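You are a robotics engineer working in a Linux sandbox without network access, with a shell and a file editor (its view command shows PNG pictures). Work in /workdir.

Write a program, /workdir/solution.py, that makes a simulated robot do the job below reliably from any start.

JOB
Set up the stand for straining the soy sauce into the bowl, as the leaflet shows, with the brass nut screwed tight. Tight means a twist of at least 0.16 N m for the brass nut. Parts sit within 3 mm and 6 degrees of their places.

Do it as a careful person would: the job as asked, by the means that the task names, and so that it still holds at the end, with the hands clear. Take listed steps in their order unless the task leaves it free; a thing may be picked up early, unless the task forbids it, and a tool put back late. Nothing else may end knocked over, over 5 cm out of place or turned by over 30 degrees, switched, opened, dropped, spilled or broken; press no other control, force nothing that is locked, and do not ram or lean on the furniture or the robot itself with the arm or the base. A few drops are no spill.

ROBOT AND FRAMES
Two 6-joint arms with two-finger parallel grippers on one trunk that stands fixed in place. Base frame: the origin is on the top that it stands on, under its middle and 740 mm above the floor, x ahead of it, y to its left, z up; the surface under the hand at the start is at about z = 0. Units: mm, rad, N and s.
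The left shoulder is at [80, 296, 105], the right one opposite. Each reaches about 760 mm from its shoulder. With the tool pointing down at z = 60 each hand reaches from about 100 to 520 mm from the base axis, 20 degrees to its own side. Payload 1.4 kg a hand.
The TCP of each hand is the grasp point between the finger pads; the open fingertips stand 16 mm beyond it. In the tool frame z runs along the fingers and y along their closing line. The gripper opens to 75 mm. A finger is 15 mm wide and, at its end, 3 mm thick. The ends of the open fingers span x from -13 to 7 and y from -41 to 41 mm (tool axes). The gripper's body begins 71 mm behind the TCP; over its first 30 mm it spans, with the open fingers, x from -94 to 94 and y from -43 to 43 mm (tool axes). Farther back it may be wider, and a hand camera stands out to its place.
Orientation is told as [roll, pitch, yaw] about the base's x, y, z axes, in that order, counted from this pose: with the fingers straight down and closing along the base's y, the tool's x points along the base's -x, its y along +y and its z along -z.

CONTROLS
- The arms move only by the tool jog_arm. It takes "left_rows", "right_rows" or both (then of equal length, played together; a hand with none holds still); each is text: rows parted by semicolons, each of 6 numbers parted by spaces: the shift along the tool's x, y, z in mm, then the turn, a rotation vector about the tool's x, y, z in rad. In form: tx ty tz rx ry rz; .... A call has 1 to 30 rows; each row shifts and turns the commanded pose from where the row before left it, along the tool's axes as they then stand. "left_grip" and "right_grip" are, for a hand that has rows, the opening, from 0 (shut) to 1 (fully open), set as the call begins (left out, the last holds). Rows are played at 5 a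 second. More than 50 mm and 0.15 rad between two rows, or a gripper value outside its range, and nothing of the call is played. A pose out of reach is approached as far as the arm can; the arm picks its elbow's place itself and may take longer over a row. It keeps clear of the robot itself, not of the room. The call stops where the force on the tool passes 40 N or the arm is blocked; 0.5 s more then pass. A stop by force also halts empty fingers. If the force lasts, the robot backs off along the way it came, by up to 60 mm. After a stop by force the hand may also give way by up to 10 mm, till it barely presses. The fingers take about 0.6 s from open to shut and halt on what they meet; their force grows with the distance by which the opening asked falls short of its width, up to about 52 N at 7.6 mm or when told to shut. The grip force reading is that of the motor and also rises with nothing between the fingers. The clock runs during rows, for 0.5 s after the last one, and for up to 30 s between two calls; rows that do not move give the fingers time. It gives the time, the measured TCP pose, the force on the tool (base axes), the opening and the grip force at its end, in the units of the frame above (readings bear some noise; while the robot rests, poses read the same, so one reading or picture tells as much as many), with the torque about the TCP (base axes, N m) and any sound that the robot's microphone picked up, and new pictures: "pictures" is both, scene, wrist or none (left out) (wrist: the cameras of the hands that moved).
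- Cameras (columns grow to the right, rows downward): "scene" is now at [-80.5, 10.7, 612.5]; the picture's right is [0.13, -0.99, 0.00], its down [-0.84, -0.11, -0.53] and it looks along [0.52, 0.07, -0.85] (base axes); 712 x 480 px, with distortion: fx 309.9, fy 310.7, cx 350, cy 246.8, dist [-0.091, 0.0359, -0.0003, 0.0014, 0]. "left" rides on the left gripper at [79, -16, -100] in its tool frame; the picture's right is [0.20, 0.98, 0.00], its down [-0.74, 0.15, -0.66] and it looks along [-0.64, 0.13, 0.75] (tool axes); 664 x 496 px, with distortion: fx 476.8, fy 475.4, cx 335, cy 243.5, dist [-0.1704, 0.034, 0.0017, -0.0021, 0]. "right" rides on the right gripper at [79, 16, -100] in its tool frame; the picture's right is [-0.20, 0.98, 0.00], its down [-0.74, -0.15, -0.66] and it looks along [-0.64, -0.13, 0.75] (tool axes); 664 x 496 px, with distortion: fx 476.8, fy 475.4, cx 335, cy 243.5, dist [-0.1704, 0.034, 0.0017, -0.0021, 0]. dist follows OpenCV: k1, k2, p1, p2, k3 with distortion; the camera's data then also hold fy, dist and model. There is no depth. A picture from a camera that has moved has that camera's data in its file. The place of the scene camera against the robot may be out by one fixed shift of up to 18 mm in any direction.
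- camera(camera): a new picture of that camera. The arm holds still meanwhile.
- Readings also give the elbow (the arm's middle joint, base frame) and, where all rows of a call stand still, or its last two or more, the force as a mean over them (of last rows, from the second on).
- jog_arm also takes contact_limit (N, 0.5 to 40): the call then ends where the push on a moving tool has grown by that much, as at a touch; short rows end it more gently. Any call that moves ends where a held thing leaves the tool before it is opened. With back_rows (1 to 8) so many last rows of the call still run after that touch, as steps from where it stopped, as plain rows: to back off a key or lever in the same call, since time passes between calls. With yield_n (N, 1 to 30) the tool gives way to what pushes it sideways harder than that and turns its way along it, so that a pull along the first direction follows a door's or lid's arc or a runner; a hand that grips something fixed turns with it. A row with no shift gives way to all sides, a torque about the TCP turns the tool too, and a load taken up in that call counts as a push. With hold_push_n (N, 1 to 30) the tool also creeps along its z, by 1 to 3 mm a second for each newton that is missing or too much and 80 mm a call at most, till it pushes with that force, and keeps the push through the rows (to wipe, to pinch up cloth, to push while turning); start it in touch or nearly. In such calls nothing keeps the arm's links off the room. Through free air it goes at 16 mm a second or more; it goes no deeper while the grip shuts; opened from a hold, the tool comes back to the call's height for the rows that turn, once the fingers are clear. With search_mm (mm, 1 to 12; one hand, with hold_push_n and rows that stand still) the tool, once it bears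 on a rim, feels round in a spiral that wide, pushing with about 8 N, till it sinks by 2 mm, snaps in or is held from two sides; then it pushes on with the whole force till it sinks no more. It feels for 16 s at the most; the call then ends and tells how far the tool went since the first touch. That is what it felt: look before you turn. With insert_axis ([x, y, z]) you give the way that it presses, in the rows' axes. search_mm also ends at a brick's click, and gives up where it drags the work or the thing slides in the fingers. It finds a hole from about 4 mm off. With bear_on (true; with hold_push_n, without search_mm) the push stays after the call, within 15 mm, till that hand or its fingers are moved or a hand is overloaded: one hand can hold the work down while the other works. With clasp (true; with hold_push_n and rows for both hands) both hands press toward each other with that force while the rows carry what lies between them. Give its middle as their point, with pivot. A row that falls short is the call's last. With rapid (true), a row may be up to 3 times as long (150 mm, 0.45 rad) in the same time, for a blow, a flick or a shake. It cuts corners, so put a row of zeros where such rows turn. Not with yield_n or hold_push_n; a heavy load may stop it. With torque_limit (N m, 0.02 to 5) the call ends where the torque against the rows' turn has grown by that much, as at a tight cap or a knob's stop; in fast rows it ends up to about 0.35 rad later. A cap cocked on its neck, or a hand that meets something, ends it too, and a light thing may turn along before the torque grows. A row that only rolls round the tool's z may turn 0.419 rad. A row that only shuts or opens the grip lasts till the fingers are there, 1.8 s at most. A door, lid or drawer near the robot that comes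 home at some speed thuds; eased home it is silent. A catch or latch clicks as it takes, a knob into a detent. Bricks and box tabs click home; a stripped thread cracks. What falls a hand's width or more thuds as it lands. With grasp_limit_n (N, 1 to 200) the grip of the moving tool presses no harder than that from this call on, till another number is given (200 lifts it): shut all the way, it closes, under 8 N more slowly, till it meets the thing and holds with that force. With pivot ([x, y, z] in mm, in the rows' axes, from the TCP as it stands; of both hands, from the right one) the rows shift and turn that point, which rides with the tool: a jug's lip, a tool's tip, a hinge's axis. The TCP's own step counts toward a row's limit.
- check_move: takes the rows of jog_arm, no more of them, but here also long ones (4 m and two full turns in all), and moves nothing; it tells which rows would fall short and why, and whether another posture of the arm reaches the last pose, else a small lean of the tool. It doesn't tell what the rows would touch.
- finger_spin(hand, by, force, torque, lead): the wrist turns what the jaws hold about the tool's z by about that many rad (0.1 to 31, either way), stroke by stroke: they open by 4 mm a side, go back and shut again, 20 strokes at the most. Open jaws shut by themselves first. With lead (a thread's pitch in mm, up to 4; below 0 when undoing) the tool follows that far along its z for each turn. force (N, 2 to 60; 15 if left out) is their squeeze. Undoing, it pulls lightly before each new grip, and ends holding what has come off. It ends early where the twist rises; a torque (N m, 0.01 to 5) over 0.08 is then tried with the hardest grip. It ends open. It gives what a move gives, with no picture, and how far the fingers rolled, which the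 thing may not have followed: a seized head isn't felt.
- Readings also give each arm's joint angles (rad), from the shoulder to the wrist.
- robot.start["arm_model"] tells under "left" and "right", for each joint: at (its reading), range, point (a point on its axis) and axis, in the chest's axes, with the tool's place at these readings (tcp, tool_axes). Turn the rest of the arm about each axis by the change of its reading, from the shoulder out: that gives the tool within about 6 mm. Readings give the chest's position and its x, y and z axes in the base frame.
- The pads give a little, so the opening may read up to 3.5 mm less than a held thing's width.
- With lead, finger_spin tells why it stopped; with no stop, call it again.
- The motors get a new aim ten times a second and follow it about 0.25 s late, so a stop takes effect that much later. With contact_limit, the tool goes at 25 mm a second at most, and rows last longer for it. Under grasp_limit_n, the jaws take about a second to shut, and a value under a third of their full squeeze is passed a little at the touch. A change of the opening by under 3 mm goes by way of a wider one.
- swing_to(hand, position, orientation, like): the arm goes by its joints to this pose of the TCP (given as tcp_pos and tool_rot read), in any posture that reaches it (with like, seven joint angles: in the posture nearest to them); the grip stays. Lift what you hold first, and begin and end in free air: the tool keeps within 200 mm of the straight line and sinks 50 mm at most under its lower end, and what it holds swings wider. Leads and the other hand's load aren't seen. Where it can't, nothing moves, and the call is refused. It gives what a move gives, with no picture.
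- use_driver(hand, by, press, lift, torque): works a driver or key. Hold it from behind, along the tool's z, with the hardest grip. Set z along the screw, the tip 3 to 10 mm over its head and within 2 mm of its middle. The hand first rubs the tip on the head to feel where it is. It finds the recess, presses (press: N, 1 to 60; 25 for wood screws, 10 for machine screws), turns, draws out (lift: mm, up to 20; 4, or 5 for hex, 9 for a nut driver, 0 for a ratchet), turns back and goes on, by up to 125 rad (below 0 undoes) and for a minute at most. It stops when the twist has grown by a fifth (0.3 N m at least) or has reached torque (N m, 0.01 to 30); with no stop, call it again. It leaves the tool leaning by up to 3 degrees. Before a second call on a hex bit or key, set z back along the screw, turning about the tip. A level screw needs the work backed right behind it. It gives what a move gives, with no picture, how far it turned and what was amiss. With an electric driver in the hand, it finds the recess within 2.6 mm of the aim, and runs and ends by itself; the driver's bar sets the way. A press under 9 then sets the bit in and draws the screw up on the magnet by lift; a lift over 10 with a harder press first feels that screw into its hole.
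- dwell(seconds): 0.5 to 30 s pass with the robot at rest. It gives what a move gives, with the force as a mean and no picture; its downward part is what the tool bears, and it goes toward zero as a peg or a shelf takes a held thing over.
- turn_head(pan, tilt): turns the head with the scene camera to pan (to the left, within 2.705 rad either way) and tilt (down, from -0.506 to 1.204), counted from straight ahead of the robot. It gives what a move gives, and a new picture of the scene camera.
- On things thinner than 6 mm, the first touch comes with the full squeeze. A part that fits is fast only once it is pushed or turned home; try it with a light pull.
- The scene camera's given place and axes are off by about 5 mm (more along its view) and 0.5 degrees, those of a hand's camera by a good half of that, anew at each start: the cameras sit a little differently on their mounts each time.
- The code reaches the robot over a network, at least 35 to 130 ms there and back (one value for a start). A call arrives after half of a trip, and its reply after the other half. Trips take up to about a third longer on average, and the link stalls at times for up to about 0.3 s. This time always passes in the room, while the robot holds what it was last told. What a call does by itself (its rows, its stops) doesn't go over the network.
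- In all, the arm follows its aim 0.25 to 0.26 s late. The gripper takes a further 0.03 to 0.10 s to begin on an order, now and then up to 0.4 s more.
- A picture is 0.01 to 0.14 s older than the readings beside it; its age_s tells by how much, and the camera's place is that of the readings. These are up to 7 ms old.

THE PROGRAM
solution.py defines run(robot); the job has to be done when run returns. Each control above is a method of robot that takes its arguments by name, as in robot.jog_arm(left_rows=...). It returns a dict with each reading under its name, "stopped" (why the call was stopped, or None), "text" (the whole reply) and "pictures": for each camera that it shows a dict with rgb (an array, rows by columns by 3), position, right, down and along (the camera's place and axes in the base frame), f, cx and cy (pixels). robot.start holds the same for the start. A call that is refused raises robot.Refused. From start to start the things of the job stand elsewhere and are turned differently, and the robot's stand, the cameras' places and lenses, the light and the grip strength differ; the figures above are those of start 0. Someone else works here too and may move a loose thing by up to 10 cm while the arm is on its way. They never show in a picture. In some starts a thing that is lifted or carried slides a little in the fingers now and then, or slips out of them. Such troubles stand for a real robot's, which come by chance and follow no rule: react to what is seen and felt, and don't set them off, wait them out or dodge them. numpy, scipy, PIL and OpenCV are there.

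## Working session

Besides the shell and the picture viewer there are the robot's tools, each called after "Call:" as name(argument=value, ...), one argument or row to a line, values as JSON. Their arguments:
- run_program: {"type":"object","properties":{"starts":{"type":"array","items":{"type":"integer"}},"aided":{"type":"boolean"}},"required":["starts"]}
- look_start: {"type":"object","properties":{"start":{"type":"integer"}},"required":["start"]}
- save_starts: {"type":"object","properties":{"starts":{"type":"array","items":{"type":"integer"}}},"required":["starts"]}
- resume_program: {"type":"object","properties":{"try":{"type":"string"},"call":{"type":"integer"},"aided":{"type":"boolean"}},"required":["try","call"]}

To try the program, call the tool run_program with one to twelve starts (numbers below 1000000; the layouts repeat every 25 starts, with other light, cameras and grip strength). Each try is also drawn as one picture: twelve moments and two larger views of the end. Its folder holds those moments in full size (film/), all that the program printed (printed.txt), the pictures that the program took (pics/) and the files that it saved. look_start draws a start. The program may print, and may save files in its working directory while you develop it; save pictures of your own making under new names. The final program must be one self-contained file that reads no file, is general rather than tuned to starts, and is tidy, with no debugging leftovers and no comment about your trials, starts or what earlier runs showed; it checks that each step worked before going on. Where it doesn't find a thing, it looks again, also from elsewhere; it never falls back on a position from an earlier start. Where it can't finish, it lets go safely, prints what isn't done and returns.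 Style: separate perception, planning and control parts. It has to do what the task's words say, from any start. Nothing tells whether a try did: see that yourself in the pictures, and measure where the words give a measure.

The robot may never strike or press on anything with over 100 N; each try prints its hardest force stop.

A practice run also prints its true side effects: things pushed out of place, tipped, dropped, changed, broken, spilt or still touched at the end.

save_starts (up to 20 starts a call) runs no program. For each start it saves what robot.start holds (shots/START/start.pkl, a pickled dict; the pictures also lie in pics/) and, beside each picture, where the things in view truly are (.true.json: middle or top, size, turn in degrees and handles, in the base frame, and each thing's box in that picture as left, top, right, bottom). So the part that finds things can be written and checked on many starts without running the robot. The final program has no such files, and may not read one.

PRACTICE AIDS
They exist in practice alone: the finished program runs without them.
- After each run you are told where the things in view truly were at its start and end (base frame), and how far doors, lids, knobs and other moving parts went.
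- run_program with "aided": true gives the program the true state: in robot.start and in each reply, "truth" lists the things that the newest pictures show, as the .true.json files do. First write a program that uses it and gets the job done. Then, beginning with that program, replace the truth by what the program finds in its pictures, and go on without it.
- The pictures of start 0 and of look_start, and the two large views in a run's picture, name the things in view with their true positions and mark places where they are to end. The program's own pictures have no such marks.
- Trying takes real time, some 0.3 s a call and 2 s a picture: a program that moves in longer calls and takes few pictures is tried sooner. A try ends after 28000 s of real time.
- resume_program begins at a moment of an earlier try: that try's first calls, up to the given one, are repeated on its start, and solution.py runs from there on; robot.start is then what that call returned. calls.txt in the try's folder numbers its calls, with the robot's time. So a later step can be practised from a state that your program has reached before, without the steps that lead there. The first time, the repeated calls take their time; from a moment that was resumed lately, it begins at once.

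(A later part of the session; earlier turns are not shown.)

```bash
cd /workdir; cat src/60_scout.py; sed -n 1,175p src/25_kit.py
```

```text
# =============================================================================
# The job: looking
# =============================================================================

SURVEY_PANS = (-0.6, 0.0, 0.6)
SEARCH_ORDER = ("bowl", "spacer", "gauze disc", "nut", "basket", "lower arm", "upper arm", "cup", "funnel")
PART_KINDS = {step.part: step.kind for step in STEPS}
LIKELY, SURE = 0.55, 0.76   # scores of a sighting that is worth a closer look, and of one that needs none


class Scout:
    """Moves the cameras about to find things and to make sure of them."""

    def __init__(self, rig):
        self.rig, self.world = rig, rig.world
        self.things = {}

    def look(self, name):
        """Take a picture and fit all trusted things to it.  Returns it, and how well it bears each one out."""
        view = self.world.view(name, self.rig.picture(name))
        verdict = self.world.register(view, [body for body in self.world.bodies if body.trusted])
        for body, support in verdict.items():
            if support < 0.3 and body.is_loose and max(verdict.values()) > 0.6:
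                body.trusted = False
        return view, verdict

    def aim(self, target, distance, elevation, unlike=(), hands=None, ahead=()):
        """Bring the camera of an empty hand to a clear view of a point.  Returns that hand, or None."""
        hands = hands or [hand for hand in self.rig.hands.values() if not hand.arm.load]
        for crowded in (True, False):
            choices = [(cost + index, hand, posture) for hand in hands for index, (cost, posture) in enumerate(
                viewpoints(Room(self.world, hand.arm, ahead=ahead), target, distance, elevation, unlike)[:3])]
            for _, hand, posture in sorted(choices, key=lambda choice: choice[0]):
                with suppress(Setback):
                    self.rig.go(hand, posture)
                    return hand
            if crowded:
                for hand in hands:
                    self.rig.park(hand)
        return None

    def scene_views(self, tilt):
        """Pictures of the whole table from the head, with the arms out of the way."""
        for hand in self.rig.hands.values():
            self.rig.park(hand)
        return [self.world.view("scene", self.rig.call("turn_head", pan=pan, tilt=tilt)["pictures"]["scene"])
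                for pan in SURVEY_PANS]

    def note(self, name, kind, pose):
        """Believe a thing to lie about so."""
        if name not in self.things:
            self.things[name] = self.world.add(kind)
        self.things[name].put(None, pose, resting_spread(kind, pose))
        return self.things[name]

    def lose(self, name):
        """Doubt where a part is; it may lie on the table under where it was."""
        kind = self.things[name].kind
        x, y, _ = kind.centre(self.things[name].pose())
        self.note(name, kind, shift(x, y, 0) @ kind.resting_poses[0][0]).trusted = False

    def survey(self):
        """Find everything roughly from the head, then make sure of it from near by."""
        for hand in self.rig.hands.values():
            for opening in (25.0, FULL_OPENING):
                hand.set_opening(opening)
                self.world.align_fingers(hand.arm, self.rig.picture(hand.side))
        views = self.survey_furniture()
        self.note("post", POST, self.things["green board"].pose() @ POST_HOLDER)
        for name in SEARCH_ORDER:
            self.note(name, PART_KINDS[name], find(self.world, views, PART_KINDS[name]).pose)
        for hand in self.rig.hands.values():
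            board = self.things["green board" if hand.side == "left" else "blue board"]
            for body, distance in ((self.things["base"], 430.0), (board, 340.0)):
                if self.aim(body.pose()[:3, 3], distance, 0.75, hands=[hand]):
                    self.look(hand.side)
            self.rig.park(hand)

    def survey_furniture(self):
        """Find the landmarks and the larger obstacles.  Returns the head's pictures."""
        for tilt in (1.0, 0.85, 1.15):
            views = self.scene_views(tilt)
            for name, kind in FURNITURE.items():
                skip = [self.things.get(name)]
                if kind is LEAFLET:
                    spot = self.things["base"].pose()[:2, 3] + (250, -170)
                    sighting = sight(self.world, clearest_view(views, spot, 200), kind, spot, 150, skip)
                else:
                    sighting = find(self.world, views, kind, skip)
                self.note(name, kind, sighting.pose).trusted = kind.solid in FLAT_SOLIDS and sighting.score > 0.6
            landmarks = [body for body in self.world.bodies if body.solid in FLAT_SOLIDS]
            if all(body.trusted for body in landmarks):
                for view in views:
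                    self.world.register(view, landmarks)
                self.world.table_depth = table_spots(self.world, views)
                return views
        raise Setback("the base and the two boards were not all found")

    def doubtful(self):
        """The parts that have only been seen from afar, or are not where they were."""
        return {name: body for name, body in self.things.items() if body.kind.width and not body.trusted}

    def clear_doubts(self, needed):
        """Look closely at all doubtful parts and search for those that are missing, at any rate for the needed one."""
        for name in sorted(self.doubtful(), key=lambda name: self.things[name].pose()[1, 3]):
            if not self.things[name].trusted:
                self.inspect(name)
        for name, body in self.doubtful().items():
            if not body.trusted:
                self.seek(name, thorough=body is needed)
        if not needed.trusted:
            raise Setback("it was not found")

    def confirm(self, view, name, spot, reach):
        """Trust a part if a close picture shows it plainly near a spot.  Returns the sighting's score.

        A missing part that looks much like it is trusted instead if it fits better.
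        """
        doubtful, kind = self.doubtful(), self.things[name].kind
        rivals = {name: kind} | {other: body.kind for other, body in doubtful.items()
                                 if body.kind.colour == kind.colour and body.kind is not kind and body.kind is not POST}
        sightings = {other: sight(self.world, view, rival, spot, reach, doubtful.values()) for other, rival in rivals.items()}
        winner = max(sightings, key=sightings.get)
        if sightings[winner].score > SURE:
            if winner != name:
                x, y, _ = rivals[winner].centre(self.things[winner].pose())
                self.note(name, kind, shift(x, y, 0) @ kind.resting_poses[0][0])
            body = self.note(winner, rivals[winner], sightings[winner].pose)
            body.trusted = self.world.register(view, [body]).get(body, 0.0) >= SEEN and self.world.orient(view, body)
        return sightings[name].score

    def inspect(self, name):
        """Look closely where a part is believed to be, and again from elsewhere while it seems to be near."""
        body, unlike = self.things[name], []
        for _ in range(3):
            spot = body.kind.centre(body.pose())
            hand = self.aim(spot, 200 + 1.2 * body.solid.radius, 0.75, unlike)
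            if not hand:
                break
            view = self.look(hand.side)[0]
            unlike.append(view.source.camera()[:3, 2])
            score = self.confirm(view, name, spot[:2], 25.0)
            for other, neighbour in self.doubtful().items():
                centre = neighbour.kind.centre(neighbour.pose())
                seen = apply(inverse(view.source.camera()), centre[None])
                if (other != name and not neighbour.trusted and norm(seen[0]) < 380 and unit(seen[0])[2] > 0.88
                        and view.shows(seen)[0]):
                    self.confirm(view, other, centre[:2], 25.0)
            if body.trusted:
                break
            sighting = find(self.world, [view], body.kind, self.doubtful().values())
            if sighting.score > max(score, LIKELY):
                self.note(name, body.kind, sighting.pose)
            elif score < LIKELY:
                break
        return body.trusted

    def leads(self, name, thorough):
        """Sightings of a missing part: from the head, and if thorough from the hands all over the table."""
        kind, vain = self.things[name].kind, []
        last_seen = kind.centre(self.things[name].pose())[:2]
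        for tilt in (1.0, 1.15)[:1 + thorough]:
            views = self.scene_views(tilt)
            for _ in range(3):
                sighting = find(self.world, views, kind, self.doubtful().values(), vain)
                if sighting.score > 0:
                    vain.append(kind.centre(sighting.pose)[:2])
                    yield sighting
        for spot in sweep_spots(self.world, last_seen) if thorough else ():
            hand = self.aim(np.r_[spot, 20], 340.0, 0.9)
            if hand:
                sighting = find(self.world, [self.look(hand.side)[0]], kind, self.doubtful().values())
                if sighting.score > LIKELY:
                    yield sighting

    def seek(self, name, thorough):
        """Follow up leads till a part is found."""
        body = self.things[name]
        for sighting in self.leads(name, thorough):
            self.note(name, body.kind, sighting.pose)
            if self.inspect(name):
                return
# =============================================================================
# Models: the kit and the other things on the table
# =============================================================================

ROUND, SQUARE, PLAIN = circle(24), circle(4), circle(1)
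SOCKET_X, RING_REACH, BASE_HEIGHT, BOARD_HEIGHT = 70.0, 105.0, 20.0, 8.0
POST_HOLDER = shift(85, -85, BOARD_HEIGHT)


@dataclass(eq=False)
class Kind:
    """What is known beforehand about one kind of thing."""
    solid: Solid
    symmetry: np.ndarray          # poses that leave it looking the same
    rests: tuple = (np.eye(4),)   # ways it can lie on a flat top, the usual one first
    width: float = 0.0            # between the jaws; 0 for things that are never picked up
    pinches: np.ndarray = None    # where the jaws take it: poses with y along their closing line
    mass: float = 0.0
    balance: tuple = (0, 0, 0)    # its centre of mass
    stands: bool = True           # whether it can safely be set down the usual way
    lean: float = np.pi           # how far the fingers may lean from its axis
    handle: Solid = None          # what alone tells the heading of a round thing
    shaft: float = 0.0            # the length along which it looks the same, so that a slide hardly shows
    reversible: bool = False      # whether it looks much the same end for end

    @property
    def colour(self):
        """The colour by which it is sought."""
        return self.solid.colours[self.solid.colours != ""][-1]

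    def centre(self, pose):
        return apply(pose, np.array([self.balance], float))[..., 0, :]

    def bottom(self, pose):
        return apply(pose, self.solid.vertices)[:, 2].min()

    def grounded(self, pose):
        """A pose shifted so that the centre is over the origin and the lowest point on the ground."""
        x, y, _ = self.centre(pose)
        return shift(-x, -y, -self.bottom(pose)) @ pose

    @cached_property
    def resting_poses(self):
        """The ways it can lie with its centre over the origin, in steps of heading; the usual way first."""
        groups = []
        for rest in self.rests:
            repeats = np.sum(self.symmetry[:, 2, 2] > 0.99) if abs(rest[2, 2]) > 0.9999 else 1
            headings = circle(24)[:24 // repeats] if self.width else turn(Z, np.linspace(-0.3, 0.3, 9))
            groups.append(headings @ self.grounded(rest))
        return groups


def leaned(*degrees):
    return [turn(Y, np.radians(angle)) for angle in degrees]


def across(heights, directions=PLAIN):
    """Pinches straight across a part's axis."""
    return products(shift(0, 0, heights), directions)


def cup_handle():
    half = np.array([(28, 1.5), (45.2, 1.5), (56.8, 9.1), (78.6, 9.1), (84, 1.4)])
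    loop = np.vstack([half, half[::-1] * (1, -1)])
    return [wire(a, b, 42, 1.1) for a, b in zip(loop, loop[1:])]


BASE = Kind(Solid(
    box((-105, -75, 0), (105, 75, BASE_HEIGHT), "slate"),
    lathe([(8.3, 20), (16, 20), (16, 59), (10.1, 59), (8.3, 57.2)], sides=4).moved(shift(SOCKET_X, 0, 0)),
    tube(39.2, 35.6, 20, 23.1).moved(shift(SOCKET_X - RING_REACH, 0, 0))), PLAIN)
GREEN_BOARD = Kind(Solid(
    box((-130, -130, 0), (130, 130, BOARD_HEIGHT), "pale green"),
    tube(14, 8.3, 0, 26, sides=4).moved(POST_HOLDER)), PLAIN)
BLUE_BOARD = Kind(Solid(
    box((-130, -130, 0), (130, 130, BOARD_HEIGHT), "blue"),
    tube(12, 6.5, BOARD_HEIGHT, 32).moved(shift(75, 70, 0))), PLAIN)
LEAFLET = Kind(Solid(box((0, -210, 0), (3, 210, 297), "white").moved(shift(-97, 0, 6) @ turn(Y, 0.52))), PLAIN)
TUB = Kind(Solid(
    box((-120, -95, 0), (120, 95, 70)),
    lathe([(0, 70), (60, 70), (45, 115), (0, 130)], "teal", 12)), circle(2))

BOWL = Kind(
    Solid(lathe([(0, 0), (32.9, 0), (39.3, 7), (42.8, 14), (45.6, 24), (48.2, 41.7), (44.9, 41.7), (42.8, 24),
                 (39.5, 14.5), (34.3, 8), (26, 5.2), (0, 5.2)], "white"),
          lathe([(46.3, 35.5), (47.4, 35.5), (47.85, 38.55), (46.7, 38.55)])),
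    ROUND, leaned(0, 180), 4.0, products(shift(0, 45.2, (27, 31)), turn(X, -0.15), circle(2)),
    0.10, (0, 0, 16), lean=0.55)
POST = Kind(
    Solid(lathe([(0, 0), (8, 0), (8, 40), (11, 40), (11, 86), (7, 86), (7, 189), (4, 192), (0, 192)], "steel", 4),
          lathe([(0, 192), (3.8, 192), (3.8, 209), (3, 210), (0, 210)], sides=16)),
    SQUARE, leaned(0, 87.5), 14.0, across(range(105, 176, 14)), 0.12, (0, 0, 85), stands=False, shaft=103.0)
RING_ARM = Kind(
    Solid(tube(13, 7.3, 0, 44, "black", 4),
          tube(33.2, 25.3, 0, 5, "black").moved(shift(-RING_REACH, 0, 0)),
          box((-74, -8.9, 0), (-12, 8.9, 4.99), "black")),
    PLAIN, [np.eye(4), turn(Y, np.radians(163))] + [turn(Y, 0.19) @ turn(X, side * np.pi / 2) for side in (1, -1)],
    26.0, across((22, 28, 34), SQUARE), 0.07, (-38, 0, 13))
FUNNEL = Kind(
    Solid(lathe([(3, 0), (5.9, 0), (5.9, 27.3), (24.4, 51.4), (24.4, 59.2), (29, 59.2), (29, 77.4), (26.7, 77.4),
                 (26.7, 62.3), (23.6, 62.3), (23.2, 52), (3, 28)], "steel")),
    ROUND, leaned(0, 69, 180), 58.0, across((68, 71)), 0.05, (0, 0, 55), stands=False)
DISC = Kind(
    Solid(tube(25.2, 21.4, 0, 3.2, "steel"),
          lathe([(0, 1), (21.4, 1), (21.4, 1.5), (3, 1.5), (3, 18), (0, 18)], "steel"),
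          lathe([(0, 17.8), (6.8, 17.8), (6.8, 30.3), (0, 30.3)], "red", 20)),
    ROUND, leaned(0, 124), 13.6, across((21, 24)), 0.02, (0, 0, 7))
SPACER = Kind(
    Solid(tube(12, 7.4, 0, 20, "red", 4)),
    products(SQUARE, [np.eye(4), shift(0, 0, 20) @ turn(Y, np.pi)]), leaned(0, 90),
    24.0, across((7, 10, 13)), 0.01, (0, 0, 10))
NUT = Kind(
    Solid(lathe([(4.1, 0), (8.9, 0), (8.9, 5.1), (14.7, 5.1), (14.2, 16.9), (4.1, 16.9)], "yellow", 32)),
    ROUND, leaned(0, 35, 90, 180), 29.4, across((9, 11, 13)), 0.06, (0, 0, 10), reversible=True)
CUP = Kind(
    Solid(lathe([(0, 0), (24.4, 0), (24.4, 26.1), (29, 26.1), (29, 44.4), (26.8, 44.4), (26.8, 29),
                 (23.7, 29), (24.2, 0.7), (21.2, 0.7), (21.2, 0.3), (0, 0.3)], "steel"), *cup_handle()),
    PLAIN, leaned(0, 180) + [turn(X, side * 1.39) for side in (1, -1)], 58.2, across((35, 38), ROUND),
    0.05, (4, 0, 24), handle=Solid(*cup_handle()))
BASKET = Kind(
    Solid(lathe([(0, 0), (24.8, 0), (25, 33.7), (22.7, 33.7), (22.9, 2.6), (0, 2.6)], "green")),
    ROUND, leaned(0, 90, 180), 49.8, across((18, 25, 28)), 0.02, (0, 0, 14))

FURNITURE = {"base": BASE, "green board": GREEN_BOARD, "blue board": BLUE_BOARD, "leaflet": LEAFLET, "tub": TUB}
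FLAT_SOLIDS = (GREEN_BOARD.solid, BLUE_BOARD.solid, BASE.solid)


@dataclass
class Step:
    """One step of the leaflet: a part goes straight down onto its seat."""
    part: str
    kind: Kind
    host: str            # the thing that carries it
    seat: np.ndarray     # its pose in the host's axes
    travel: float        # from first touch to the seat
    play: tuple          # how far it may sit off its seat: sideways, in tilt and in heading
    mouth: float = 0.0   # the height, in the part's axes, of the edge that touches first
    thread: float = 0.0  # the last of its travel, down which it has to be screwed

    @property
    def bearing(self):
        """The pose of that edge on the seat, in the host's axes."""
        return self.seat @ shift(0, 0, self.mouth)


STEPS = [
    Step("bowl", BOWL, "base", shift(SOCKET_X - RING_REACH, 0, BASE_HEIGHT), 4, (2.2, 0.005, 0.1)),
    Step("post", POST, "base", shift(SOCKET_X, 0, BASE_HEIGHT), 39, (0.3, 0.012, 0.03)),
    Step("lower arm", RING_ARM, "post", shift(0, 0, 86), 124, (0.3, 0.012, 0.04)),
    Step("funnel", FUNNEL, "lower arm", shift(-RING_REACH, 0, 5 - 59.2), 59, (0.9, 0.01, 0.1), 51),
    Step("gauze disc", DISC, "funnel", shift(0, 0, 62.3), 15, (1.5, 0.01, 0.1)),
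    Step("spacer", SPACER, "post", shift(0, 0, 130), 80, (0.4, 0.01, 0.05)),
    Step("upper arm", RING_ARM, "post", shift(0, 0, 150), 60, (0.3, 0.012, 0.04)),
    Step("nut", NUT, "post", shift(0, 0, 194), 16, (0.4, 0.02, 0.1), thread=7.5),
    Step("cup", CUP, "upper arm", shift(-RING_REACH, 0, 5 - 26.1) @ turn(Z, -np.pi / 2), 26, (1.0, 0.01, 0.05)),
    Step("basket", BASKET, "cup", shift(0, 0, 29), 15, (1.9, 0.01, 0.1)),
]
```

```bash
cd /workdir; mkdir -p view; python3 - <<'E'
from PIL import Image, ImageDraw
import glob,os
fs=sorted(glob.glob('runs/043_start905/pics/*.png'))
fs=[f for f in fs if 125<=int(os.path.basename(f)[:3])<=242]
print([os.path.basename(f) for f in fs])
def sheet(fs,name,cols=6):
    W,H=332,248
    im=Image.new('RGB',(W*cols,H*((len(fs)+cols-1)//cols)))
    for i,f in enumerate(fs):
        t=Image.open(f).convert('RGB').resize((W,H)); ImageDraw.Draw(t).text((3,3),os.path.basename(f),fill=(255,255,0))
        im.paste(t,(W*(i%cols),H*(i//cols)))
    im.save(name)
sheet([f for f in fs if 'right' in f],'view/a905_r.png')
sheet([f for f in fs if 'left' in f],'view/a905_l.png')
E
```

```text
['125_right.png', '128_left.png', '129_right.png', '131_left.png', '132_right.png', '134_left.png', '135_right.png', '139_left.png', '140_right.png', '144_left.png', '145_right.png', '148_left.png', '149_right.png', '152_left.png', '153_right.png', '158_left.png', '159_right.png', '164_left.png', '165_right.png', '167_left.png', '168_right.png', '170_left.png', '171_right.png', '174_left.png', '175_right.png', '177_left.png', '178_right.png', '181_left.png', '182_right.png', '187_left.png', '188_right.png', '191_left.png', '192_right.png', '195_left.png', '196_right.png', '198_left.png', '199_right.png', '201_left.png', '202_right.png', '204_left.png', '205_right.png',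 '209_left.png', '210_right.png', '212_left.png', '213_right.png', '216_left.png', '217_right.png', '224_left.png', '226_left.png', '228_left.png', '230_left.png', '232_left.png', '236_left.png', '238_left.png', '240_left.png', '242_left.png']
```

View /workdir/view/a905_r.png

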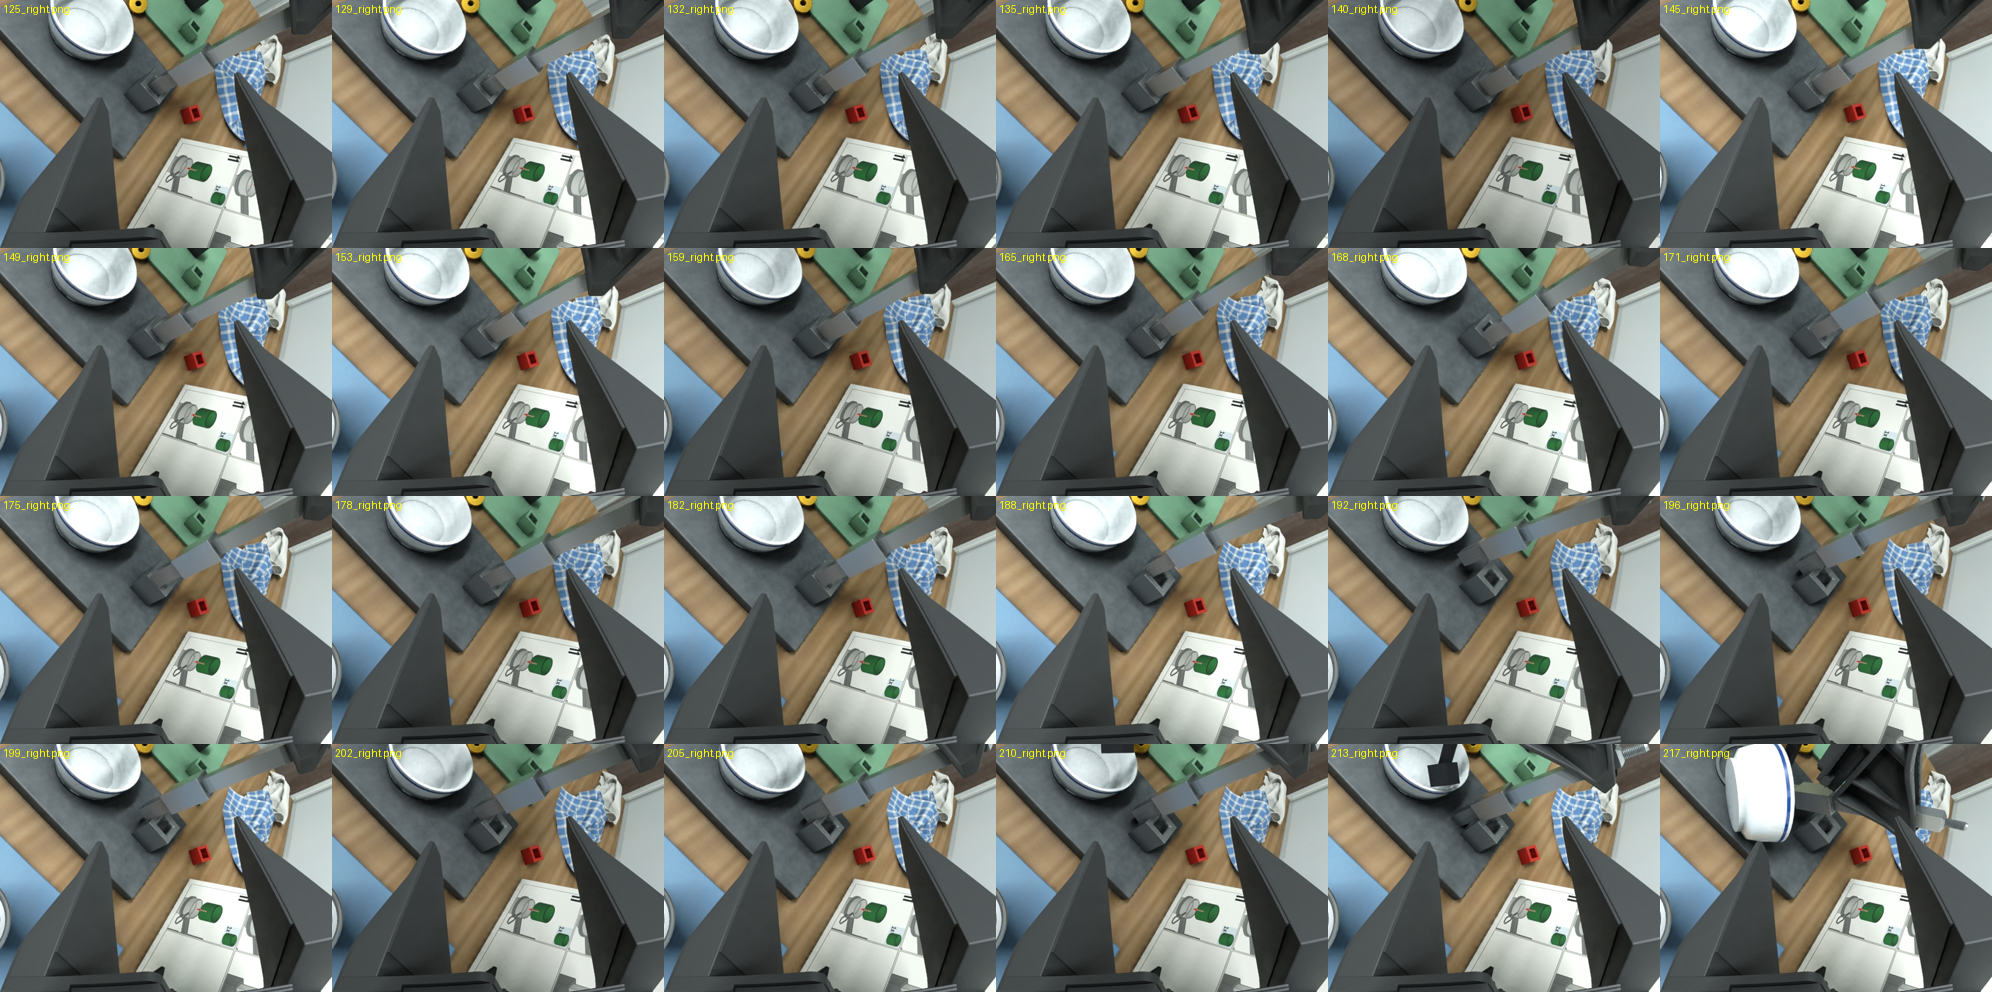

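View /workdir/view/a905_l.png

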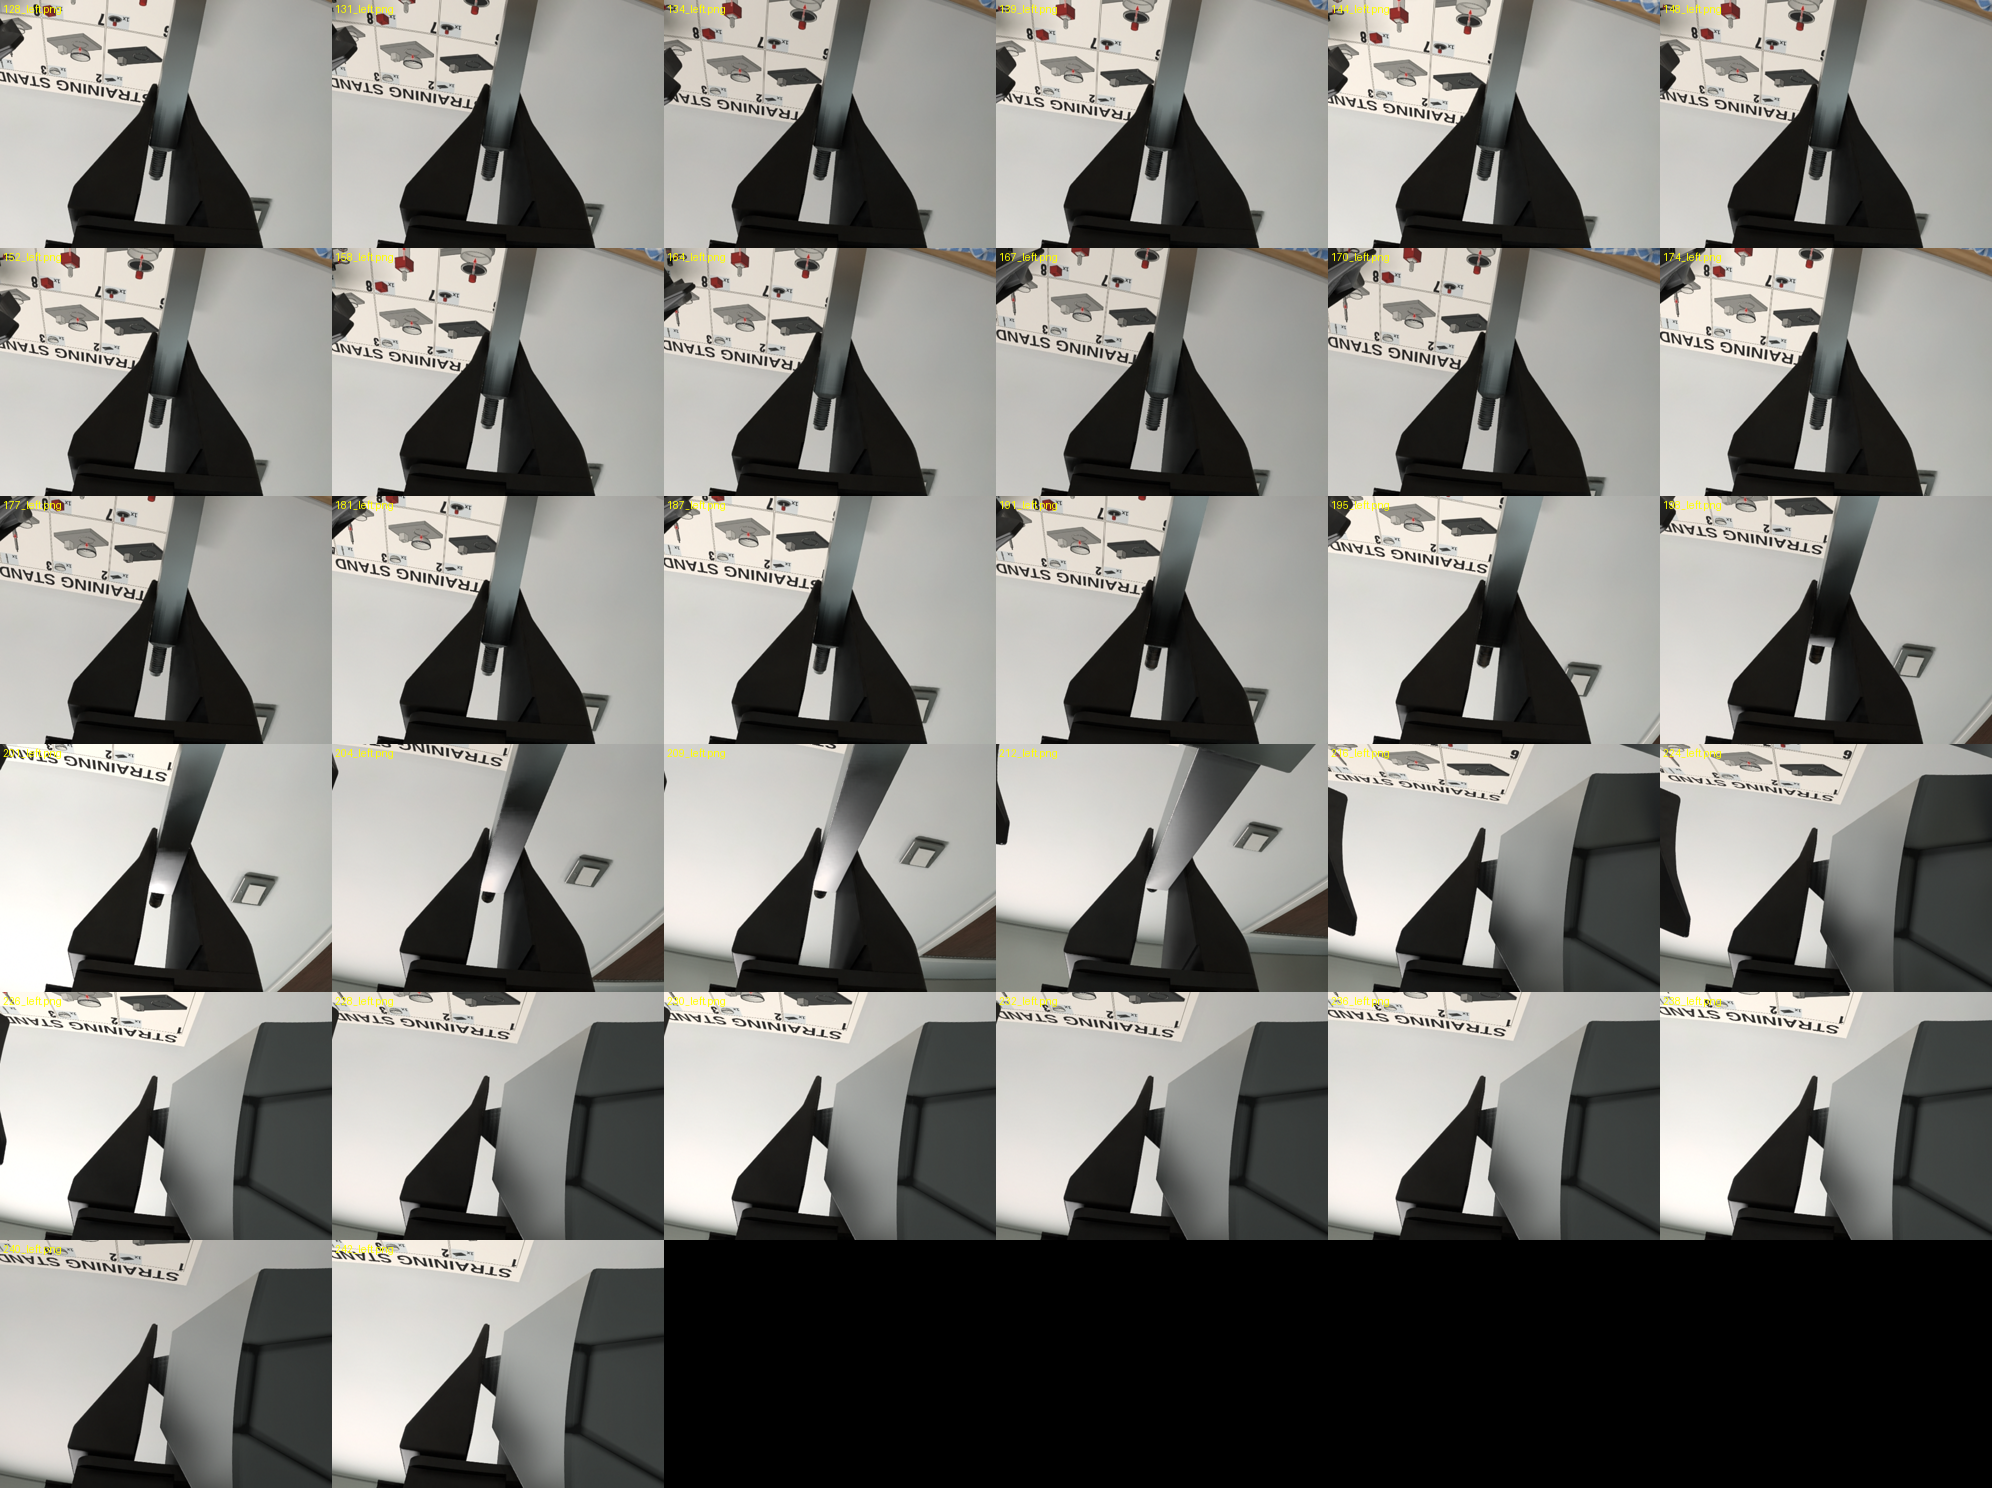

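```bash
cd /workdir; cat src/20_robot.py | sed -n 1,120p; cat dev/t_rev2.py | head -40; ls dev/t_*.py | tr '\n' ' '
```

```text
# =============================================================================
# Models: the robot
# =============================================================================

SIDES = {"left": 1, "right": -1}
FULL_OPENING = 75.0
DOWN = turn(Y, np.pi)

UPPER_ARM, FOREARM, FOREARM_RISE, WRIST, SHOULDER = 264.0, 245.0, 60.0, 74.0, 20.0
JOINT_AXES = [Z, Y, Y, Y, Z, X]
JOINT_PLACES = [np.eye(4), shift(SHOULDER, 0, 0), shift(0, 0, UPPER_ARM) @ turn(Y, -np.pi / 2),
                shift(FOREARM, 0, FOREARM_RISE), shift(WRIST, 0, 0), np.eye(4)]
WRIST_TO_TOOL = turn(Y, np.pi / 2) @ shift(44, 0, 166.3)
JOINT_LOW = np.array([-2.58, -1.535, 0.035, -1.535, -1.535, -2.059])
JOINT_HIGH = np.array([2.58, 2.059, 3.054, 1.535, 1.535, 2.059])
LINK_MASSES = np.array([0.1, 1.47, 0.98, 0.47, 0.36, 0.6])
LINK_MIDDLES = np.array([(0, 0, 0), (0, 0, 132), (122, 0, 55), (55, 0, 50), (35, 0, 0), (85, 0, -5)], float)
GRAVITY = 9.81
PARKED = np.array([0.0, -0.6, 1.45, 0.7, 0.0, 0.0])

ARM_FEET = {side: shift(60, 300 * sign, 105) for side, sign in SIDES.items()}
FOOT = Solid(box((-42, -104, 0), (42, 104, 22)), tube(45, 0, 22, 95))
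CAMERA_MOUNTS = {"left": from_step([78.8, -16.4, -100.1, -0.5995, -0.4880, 1.3035]),
                 "right": from_step([78.8, 16.4, -100.1, -0.5150, -0.6324, 1.6897])}

# Cross-sections of a finger in tool axes: z, front x, back x, inner y, outer y (from the pad's plane).
FINGER = np.array([(15.8, 6.4, -2.8, 0.2, 2.4), (14.8, 6.8, -4.9, 0.1, 2.9), (0.0, 6.7, -18.5, 0.3, 5.5),
                   (-11.9, 6.9, -29.2, 1.0, 7.6), (-25.0, 7.0, -41.0, 1.75, 12.9), (-38.0, 7.2, -53.2, 2.6, 18.3),
                   (-53.8, 6.4, -92.2, 3.2, 25.3), (-62.0, 7.7, -94.0, 3.2, 25.0)])

# Spheres that enclose the arm's links: link, centre, radius.
ARM_SPHERES = ([(0, (0, 0, -80), 45), (0, (0, 0, -40), 45), (0, (20, 0, 0), 52)]
               + [(1, (0, 0, z), 42) for z in (60, 110, 160, 210)] + [(2, (0, 0, 0), 55), (2, (20, 0, 50), 52)]
               + [(2, (x, 0, 58), 38) for x in (70, 115, 160, 205)]
               + [(3, (0, 0, 0), 48), (3, (35, 0, 40), 45), (3, (74, 0, 48), 45), (4, (0, 0, 0), 42)])
LINK_INDEX, LINK_CENTRES, LINK_RADII = (np.array(column) for column in zip(*ARM_SPHERES))
# Capsules for the robot's fixed parts: two ends and a radius.
MAST = [((0, 0, 0), (0, 0, 10), 52), ((0, 0, 0), (-60, 0, 560), 36), ((-60, 0, 590), (-60, 0, 640), 90)]
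# The blocks that stand for an arm's foot and for the mast's when the robot keeps clear of itself.
GUARDED_FOOT, GUARDED_MAST = Solid(box((-36, -108, 0), (36, 108, 62))), Solid(tube(55, 0, 0, 45))
GUARDED_ARM = 44.0   # how far it keeps a hand from the axis of its own upper arm


def link_poses(joints):
    """The poses of the six links in the axes of the arm's foot, for one posture or many."""
    poses = [np.eye(4)]
    for index, (axis, place) in enumerate(zip(JOINT_AXES, JOINT_PLACES)):
        poses.append(poses[-1] @ place @ turn(axis, joints[..., index]))
    return np.stack(poses[1:], -3)


def link_centres(links):
    """The centres of the spheres round an arm with these link poses."""
    return apply(links[..., LINK_INDEX, :, :], LINK_CENTRES[:, None])[..., 0, :]


def tool_pose(joints):
    return link_poses(joints)[..., 5, :, :] @ WRIST_TO_TOOL


def tool_slopes(joints):
    """The step of the tool, in its own axes, for each joint's turn."""
    return to_step(inverse(tool_pose(joints)) @ tool_pose(joints + 1e-5 * np.eye(6))).T / 1e-5


def arm_spheres(side, links, opening):
    """Centres and radii of spheres round a whole arm, its links first, for one set of link poses or many."""
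    centres, radii = hand_spheres(side, round(opening))
    hand = apply(links[..., 5, :, :] @ WRIST_TO_TOOL, centres)
    return np.concatenate([link_centres(links), hand], -2), np.r_[LINK_RADII, radii]


def read_tool(reply, side):
    pose = shift(*reply[side + "_tcp_pos"])
    pose[:3, :3] = Rotation.from_euler("xyz", reply[side + "_tool_rot"]).as_matrix()
    return pose @ DOWN


def read_joints(reply, side):
    """An arm's six joint angles, each about its link's own axis, sharpened by the finer reading of the tool."""
    q, sign = reply[side + "_joint angles"], SIDES[side]
    joints = np.array([-sign * q[0], q[1], q[3], q[4], sign * (q[5] - np.pi / 2), -sign * q[6]])
    slopes = 0.0007 * tool_slopes(joints)
    error = to_step(inverse(ARM_FEET[side] @ tool_pose(joints)) @ read_tool(reply, side))
    return joints + 0.0007 * slopes.T @ np.linalg.solve(slopes @ slopes.T + spread(0.12, 0.0012), error)


def solve_joints(tool):
    """The elbow-up posture for tool poses in the axes of the arm's foot; NaN where out of reach."""
    wrist = tool @ inverse(WRIST_TO_TOOL)
    yaw = np.arctan2(wrist[..., 1, 3], wrist[..., 0, 3])
    local = turn(Z, -yaw) @ wrist
    pitch = np.arctan2(-local[..., 2, 0], local[..., 0, 0])
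    out = local[..., 0, 3] - SHOULDER - WRIST * np.cos(pitch)
    up = local[..., 2, 3] + WRIST * np.sin(pitch)
    lower = np.hypot(FOREARM, FOREARM_RISE)
    cosine = (out ** 2 + up ** 2 - UPPER_ARM ** 2 - lower ** 2) / (2 * UPPER_ARM * lower)
    bend = np.arccos(np.where(abs(cosine) < 1, cosine, np.nan))
    shoulder = np.arctan2(out, up) - np.arctan2(lower * np.sin(bend), UPPER_ARM + lower * np.cos(bend))
    elbow = bend + np.arctan2(FOREARM_RISE, FOREARM)
    return np.stack([yaw, shoulder, elbow, pitch - shoulder - elbow + np.pi / 2,
                     np.arcsin(np.clip(local[..., 1, 0], -1, 1)), np.arctan2(-local[..., 1, 2], local[..., 1, 1])], -1)


def joint_axes(links):
    return np.stack([links[..., index, :3, axis] for index, axis in enumerate(JOINT_AXES)], -2)


def joint_torques(joints, link, point, force):
    """The torques (N m) that a force at a point of a link puts on the joints."""
    links = link_poses(joints)
    levers = apply(links[..., link, :, :], np.reshape(point, (1, 3))) - links[..., :3, 3]
    return (np.cross(levers, force) * joint_axes(links)).sum(-1) * (np.arange(6) <= link) / 1000


def weight_torques(joints):
    """The torques that the arm's own weight puts on its joints."""
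    return sum(joint_torques(joints, link, middle, -GRAVITY * mass * UP)
               for link, (middle, mass) in enumerate(zip(LINK_MIDDLES, LINK_MASSES)))

from show import *
import glob,re,os
def trial(v,cam,tool,opening,others,nut,side):
    out=[]
    for flipped in (False,True):
        W=World(); arm=W.arms[side]; arm.pose=lambda s=None: tool if s is None or np.ndim(s)==1 else np.broadcast_to(tool,(*s.shape[:-1],4,4)); arm.camera=lambda s=None: cam if s is None or np.ndim(s)==1 else np.broadcast_to(cam,(*s.shape[:-1],4,4)); arm.opening=opening
        v.source=arm
        for k,p in others: b=W.add(KK[k]); b.put(None,p,spread(1,.01)); b.trusted=False
        rel=inverse(tool)@nut; mid=shift(*(rel@shift(0,0,11))[:3,3]); true=rel
        if flipped: rel=mid@turn(Y,np.pi)@inverse(mid)@rel
        b=W.add(NUT); b.put(arm,rel,carried(inverse(rel),GRASPED),carried(inverse(rel),SLIDE)); b.trusted=True; arm.load=b
        class Sc:
            rig=None; world=W; things={}
            def look(s,n): r=W.register(v,[b]); out.append(round(r.get(b,-1),2)); return v,r
        class H: pass
        h=H(); h.arm=arm; h.side=side; P=Porter(Sc())
        P.scout.look(side); r=P.tell_ends(h); out+=[bool(r),round(float(b.relative()[:3,2]@true[:3,2]),2)]
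    return out
if sys.argv[1]=='824':
    run=rundir('042_start824')
    for n,a,c in ((496,55,(5,-2,8.6)),(499,55,(5,-2,8.6)),(470,300,(6,-2.5,3))):
        v=View(pic(run,n,'left')); cam=CAMERA_MOUNTS['left']; v.covered|=v.silhouette(finger_solid(28.5),inverse(cam),3); v.covered[415:]=True; v.white=v.daylight()
        print(n,trial(v,cam,np.eye(4),28.5,[],shift(*c)@turn(Y,np.radians(a))@shift(0,0,-11),'left'))
    sys.exit()
runs=[r for r in sorted(glob.glob('/workdir/runs/0[34][02]_*')) if os.path.exists(r+'/rec.pkl')][int(sys.argv[1])::2]
for run in runs:
    try: R=load(run+'/rec.pkl'); M=picmap(run,R)
    except Exception as e: continue
    last={r['pic']:r for r in R if r['k']=='reg' and 'nut' in r['verdict'] and r['pic'][1]!='scene'}
    for key,r in last.items():
        t,o=r['tools'][key[1]]; nut=dict(r['bodies'])['nut']
        if key not in M or not(norm(t[:3,3]-nut[:3,3])<25 and o<33): continue
        v=View(pic(run,*M[key]))
        for s,(tt,oo) in r['tools'].items(): v.covered|=v.silhouette(finger_solid(oo),inverse(r['cam'])@tt,3)
        v.covered[415:]=True; v.white=v.daylight()
        print(run[-12:],key,trial(v,r['cam'],t,o,[x for x in r['bodies'] if x[0]!='nut'],nut,key[1]),flush=True)
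dev/t_18.py dev/t_206.py dev/t_5.py dev/t_711.py dev/t_824.py dev/t_aside.py dev/t_blk.py dev/t_bowl.py dev/t_bowl2.py dev/t_bowl3.py dev/t_ch.py dev/t_col.py dev/t_creep.py dev/t_creep2.py dev/t_cup.py dev/t_ekf.py dev/t_elb.py dev/t_find.py dev/t_find2.py dev/t_fr.py dev/t_fr2.py dev/t_fr3.py dev/t_g2.py dev/t_g3.py dev/t_g4.py dev/t_g5.py dev/t_g6.py dev/t_guard.py dev/t_hd.py dev/t_kin.py dev/t_nr.py dev/t_nut.py dev/t_nut2.py dev/t_or.py dev/t_plan.py dev/t_play.py dev/t_play2.py dev/t_play_load.py dev/t_rd.py dev/t_rev.py dev/t_rev2.py dev/t_short.py dev/t_sp.py dev/t_sp2.py dev/t_st.py dev/t_str.py dev/t_sup.py dev/t_tx.py dev/t_tx2.py dev/t_white.py 
```

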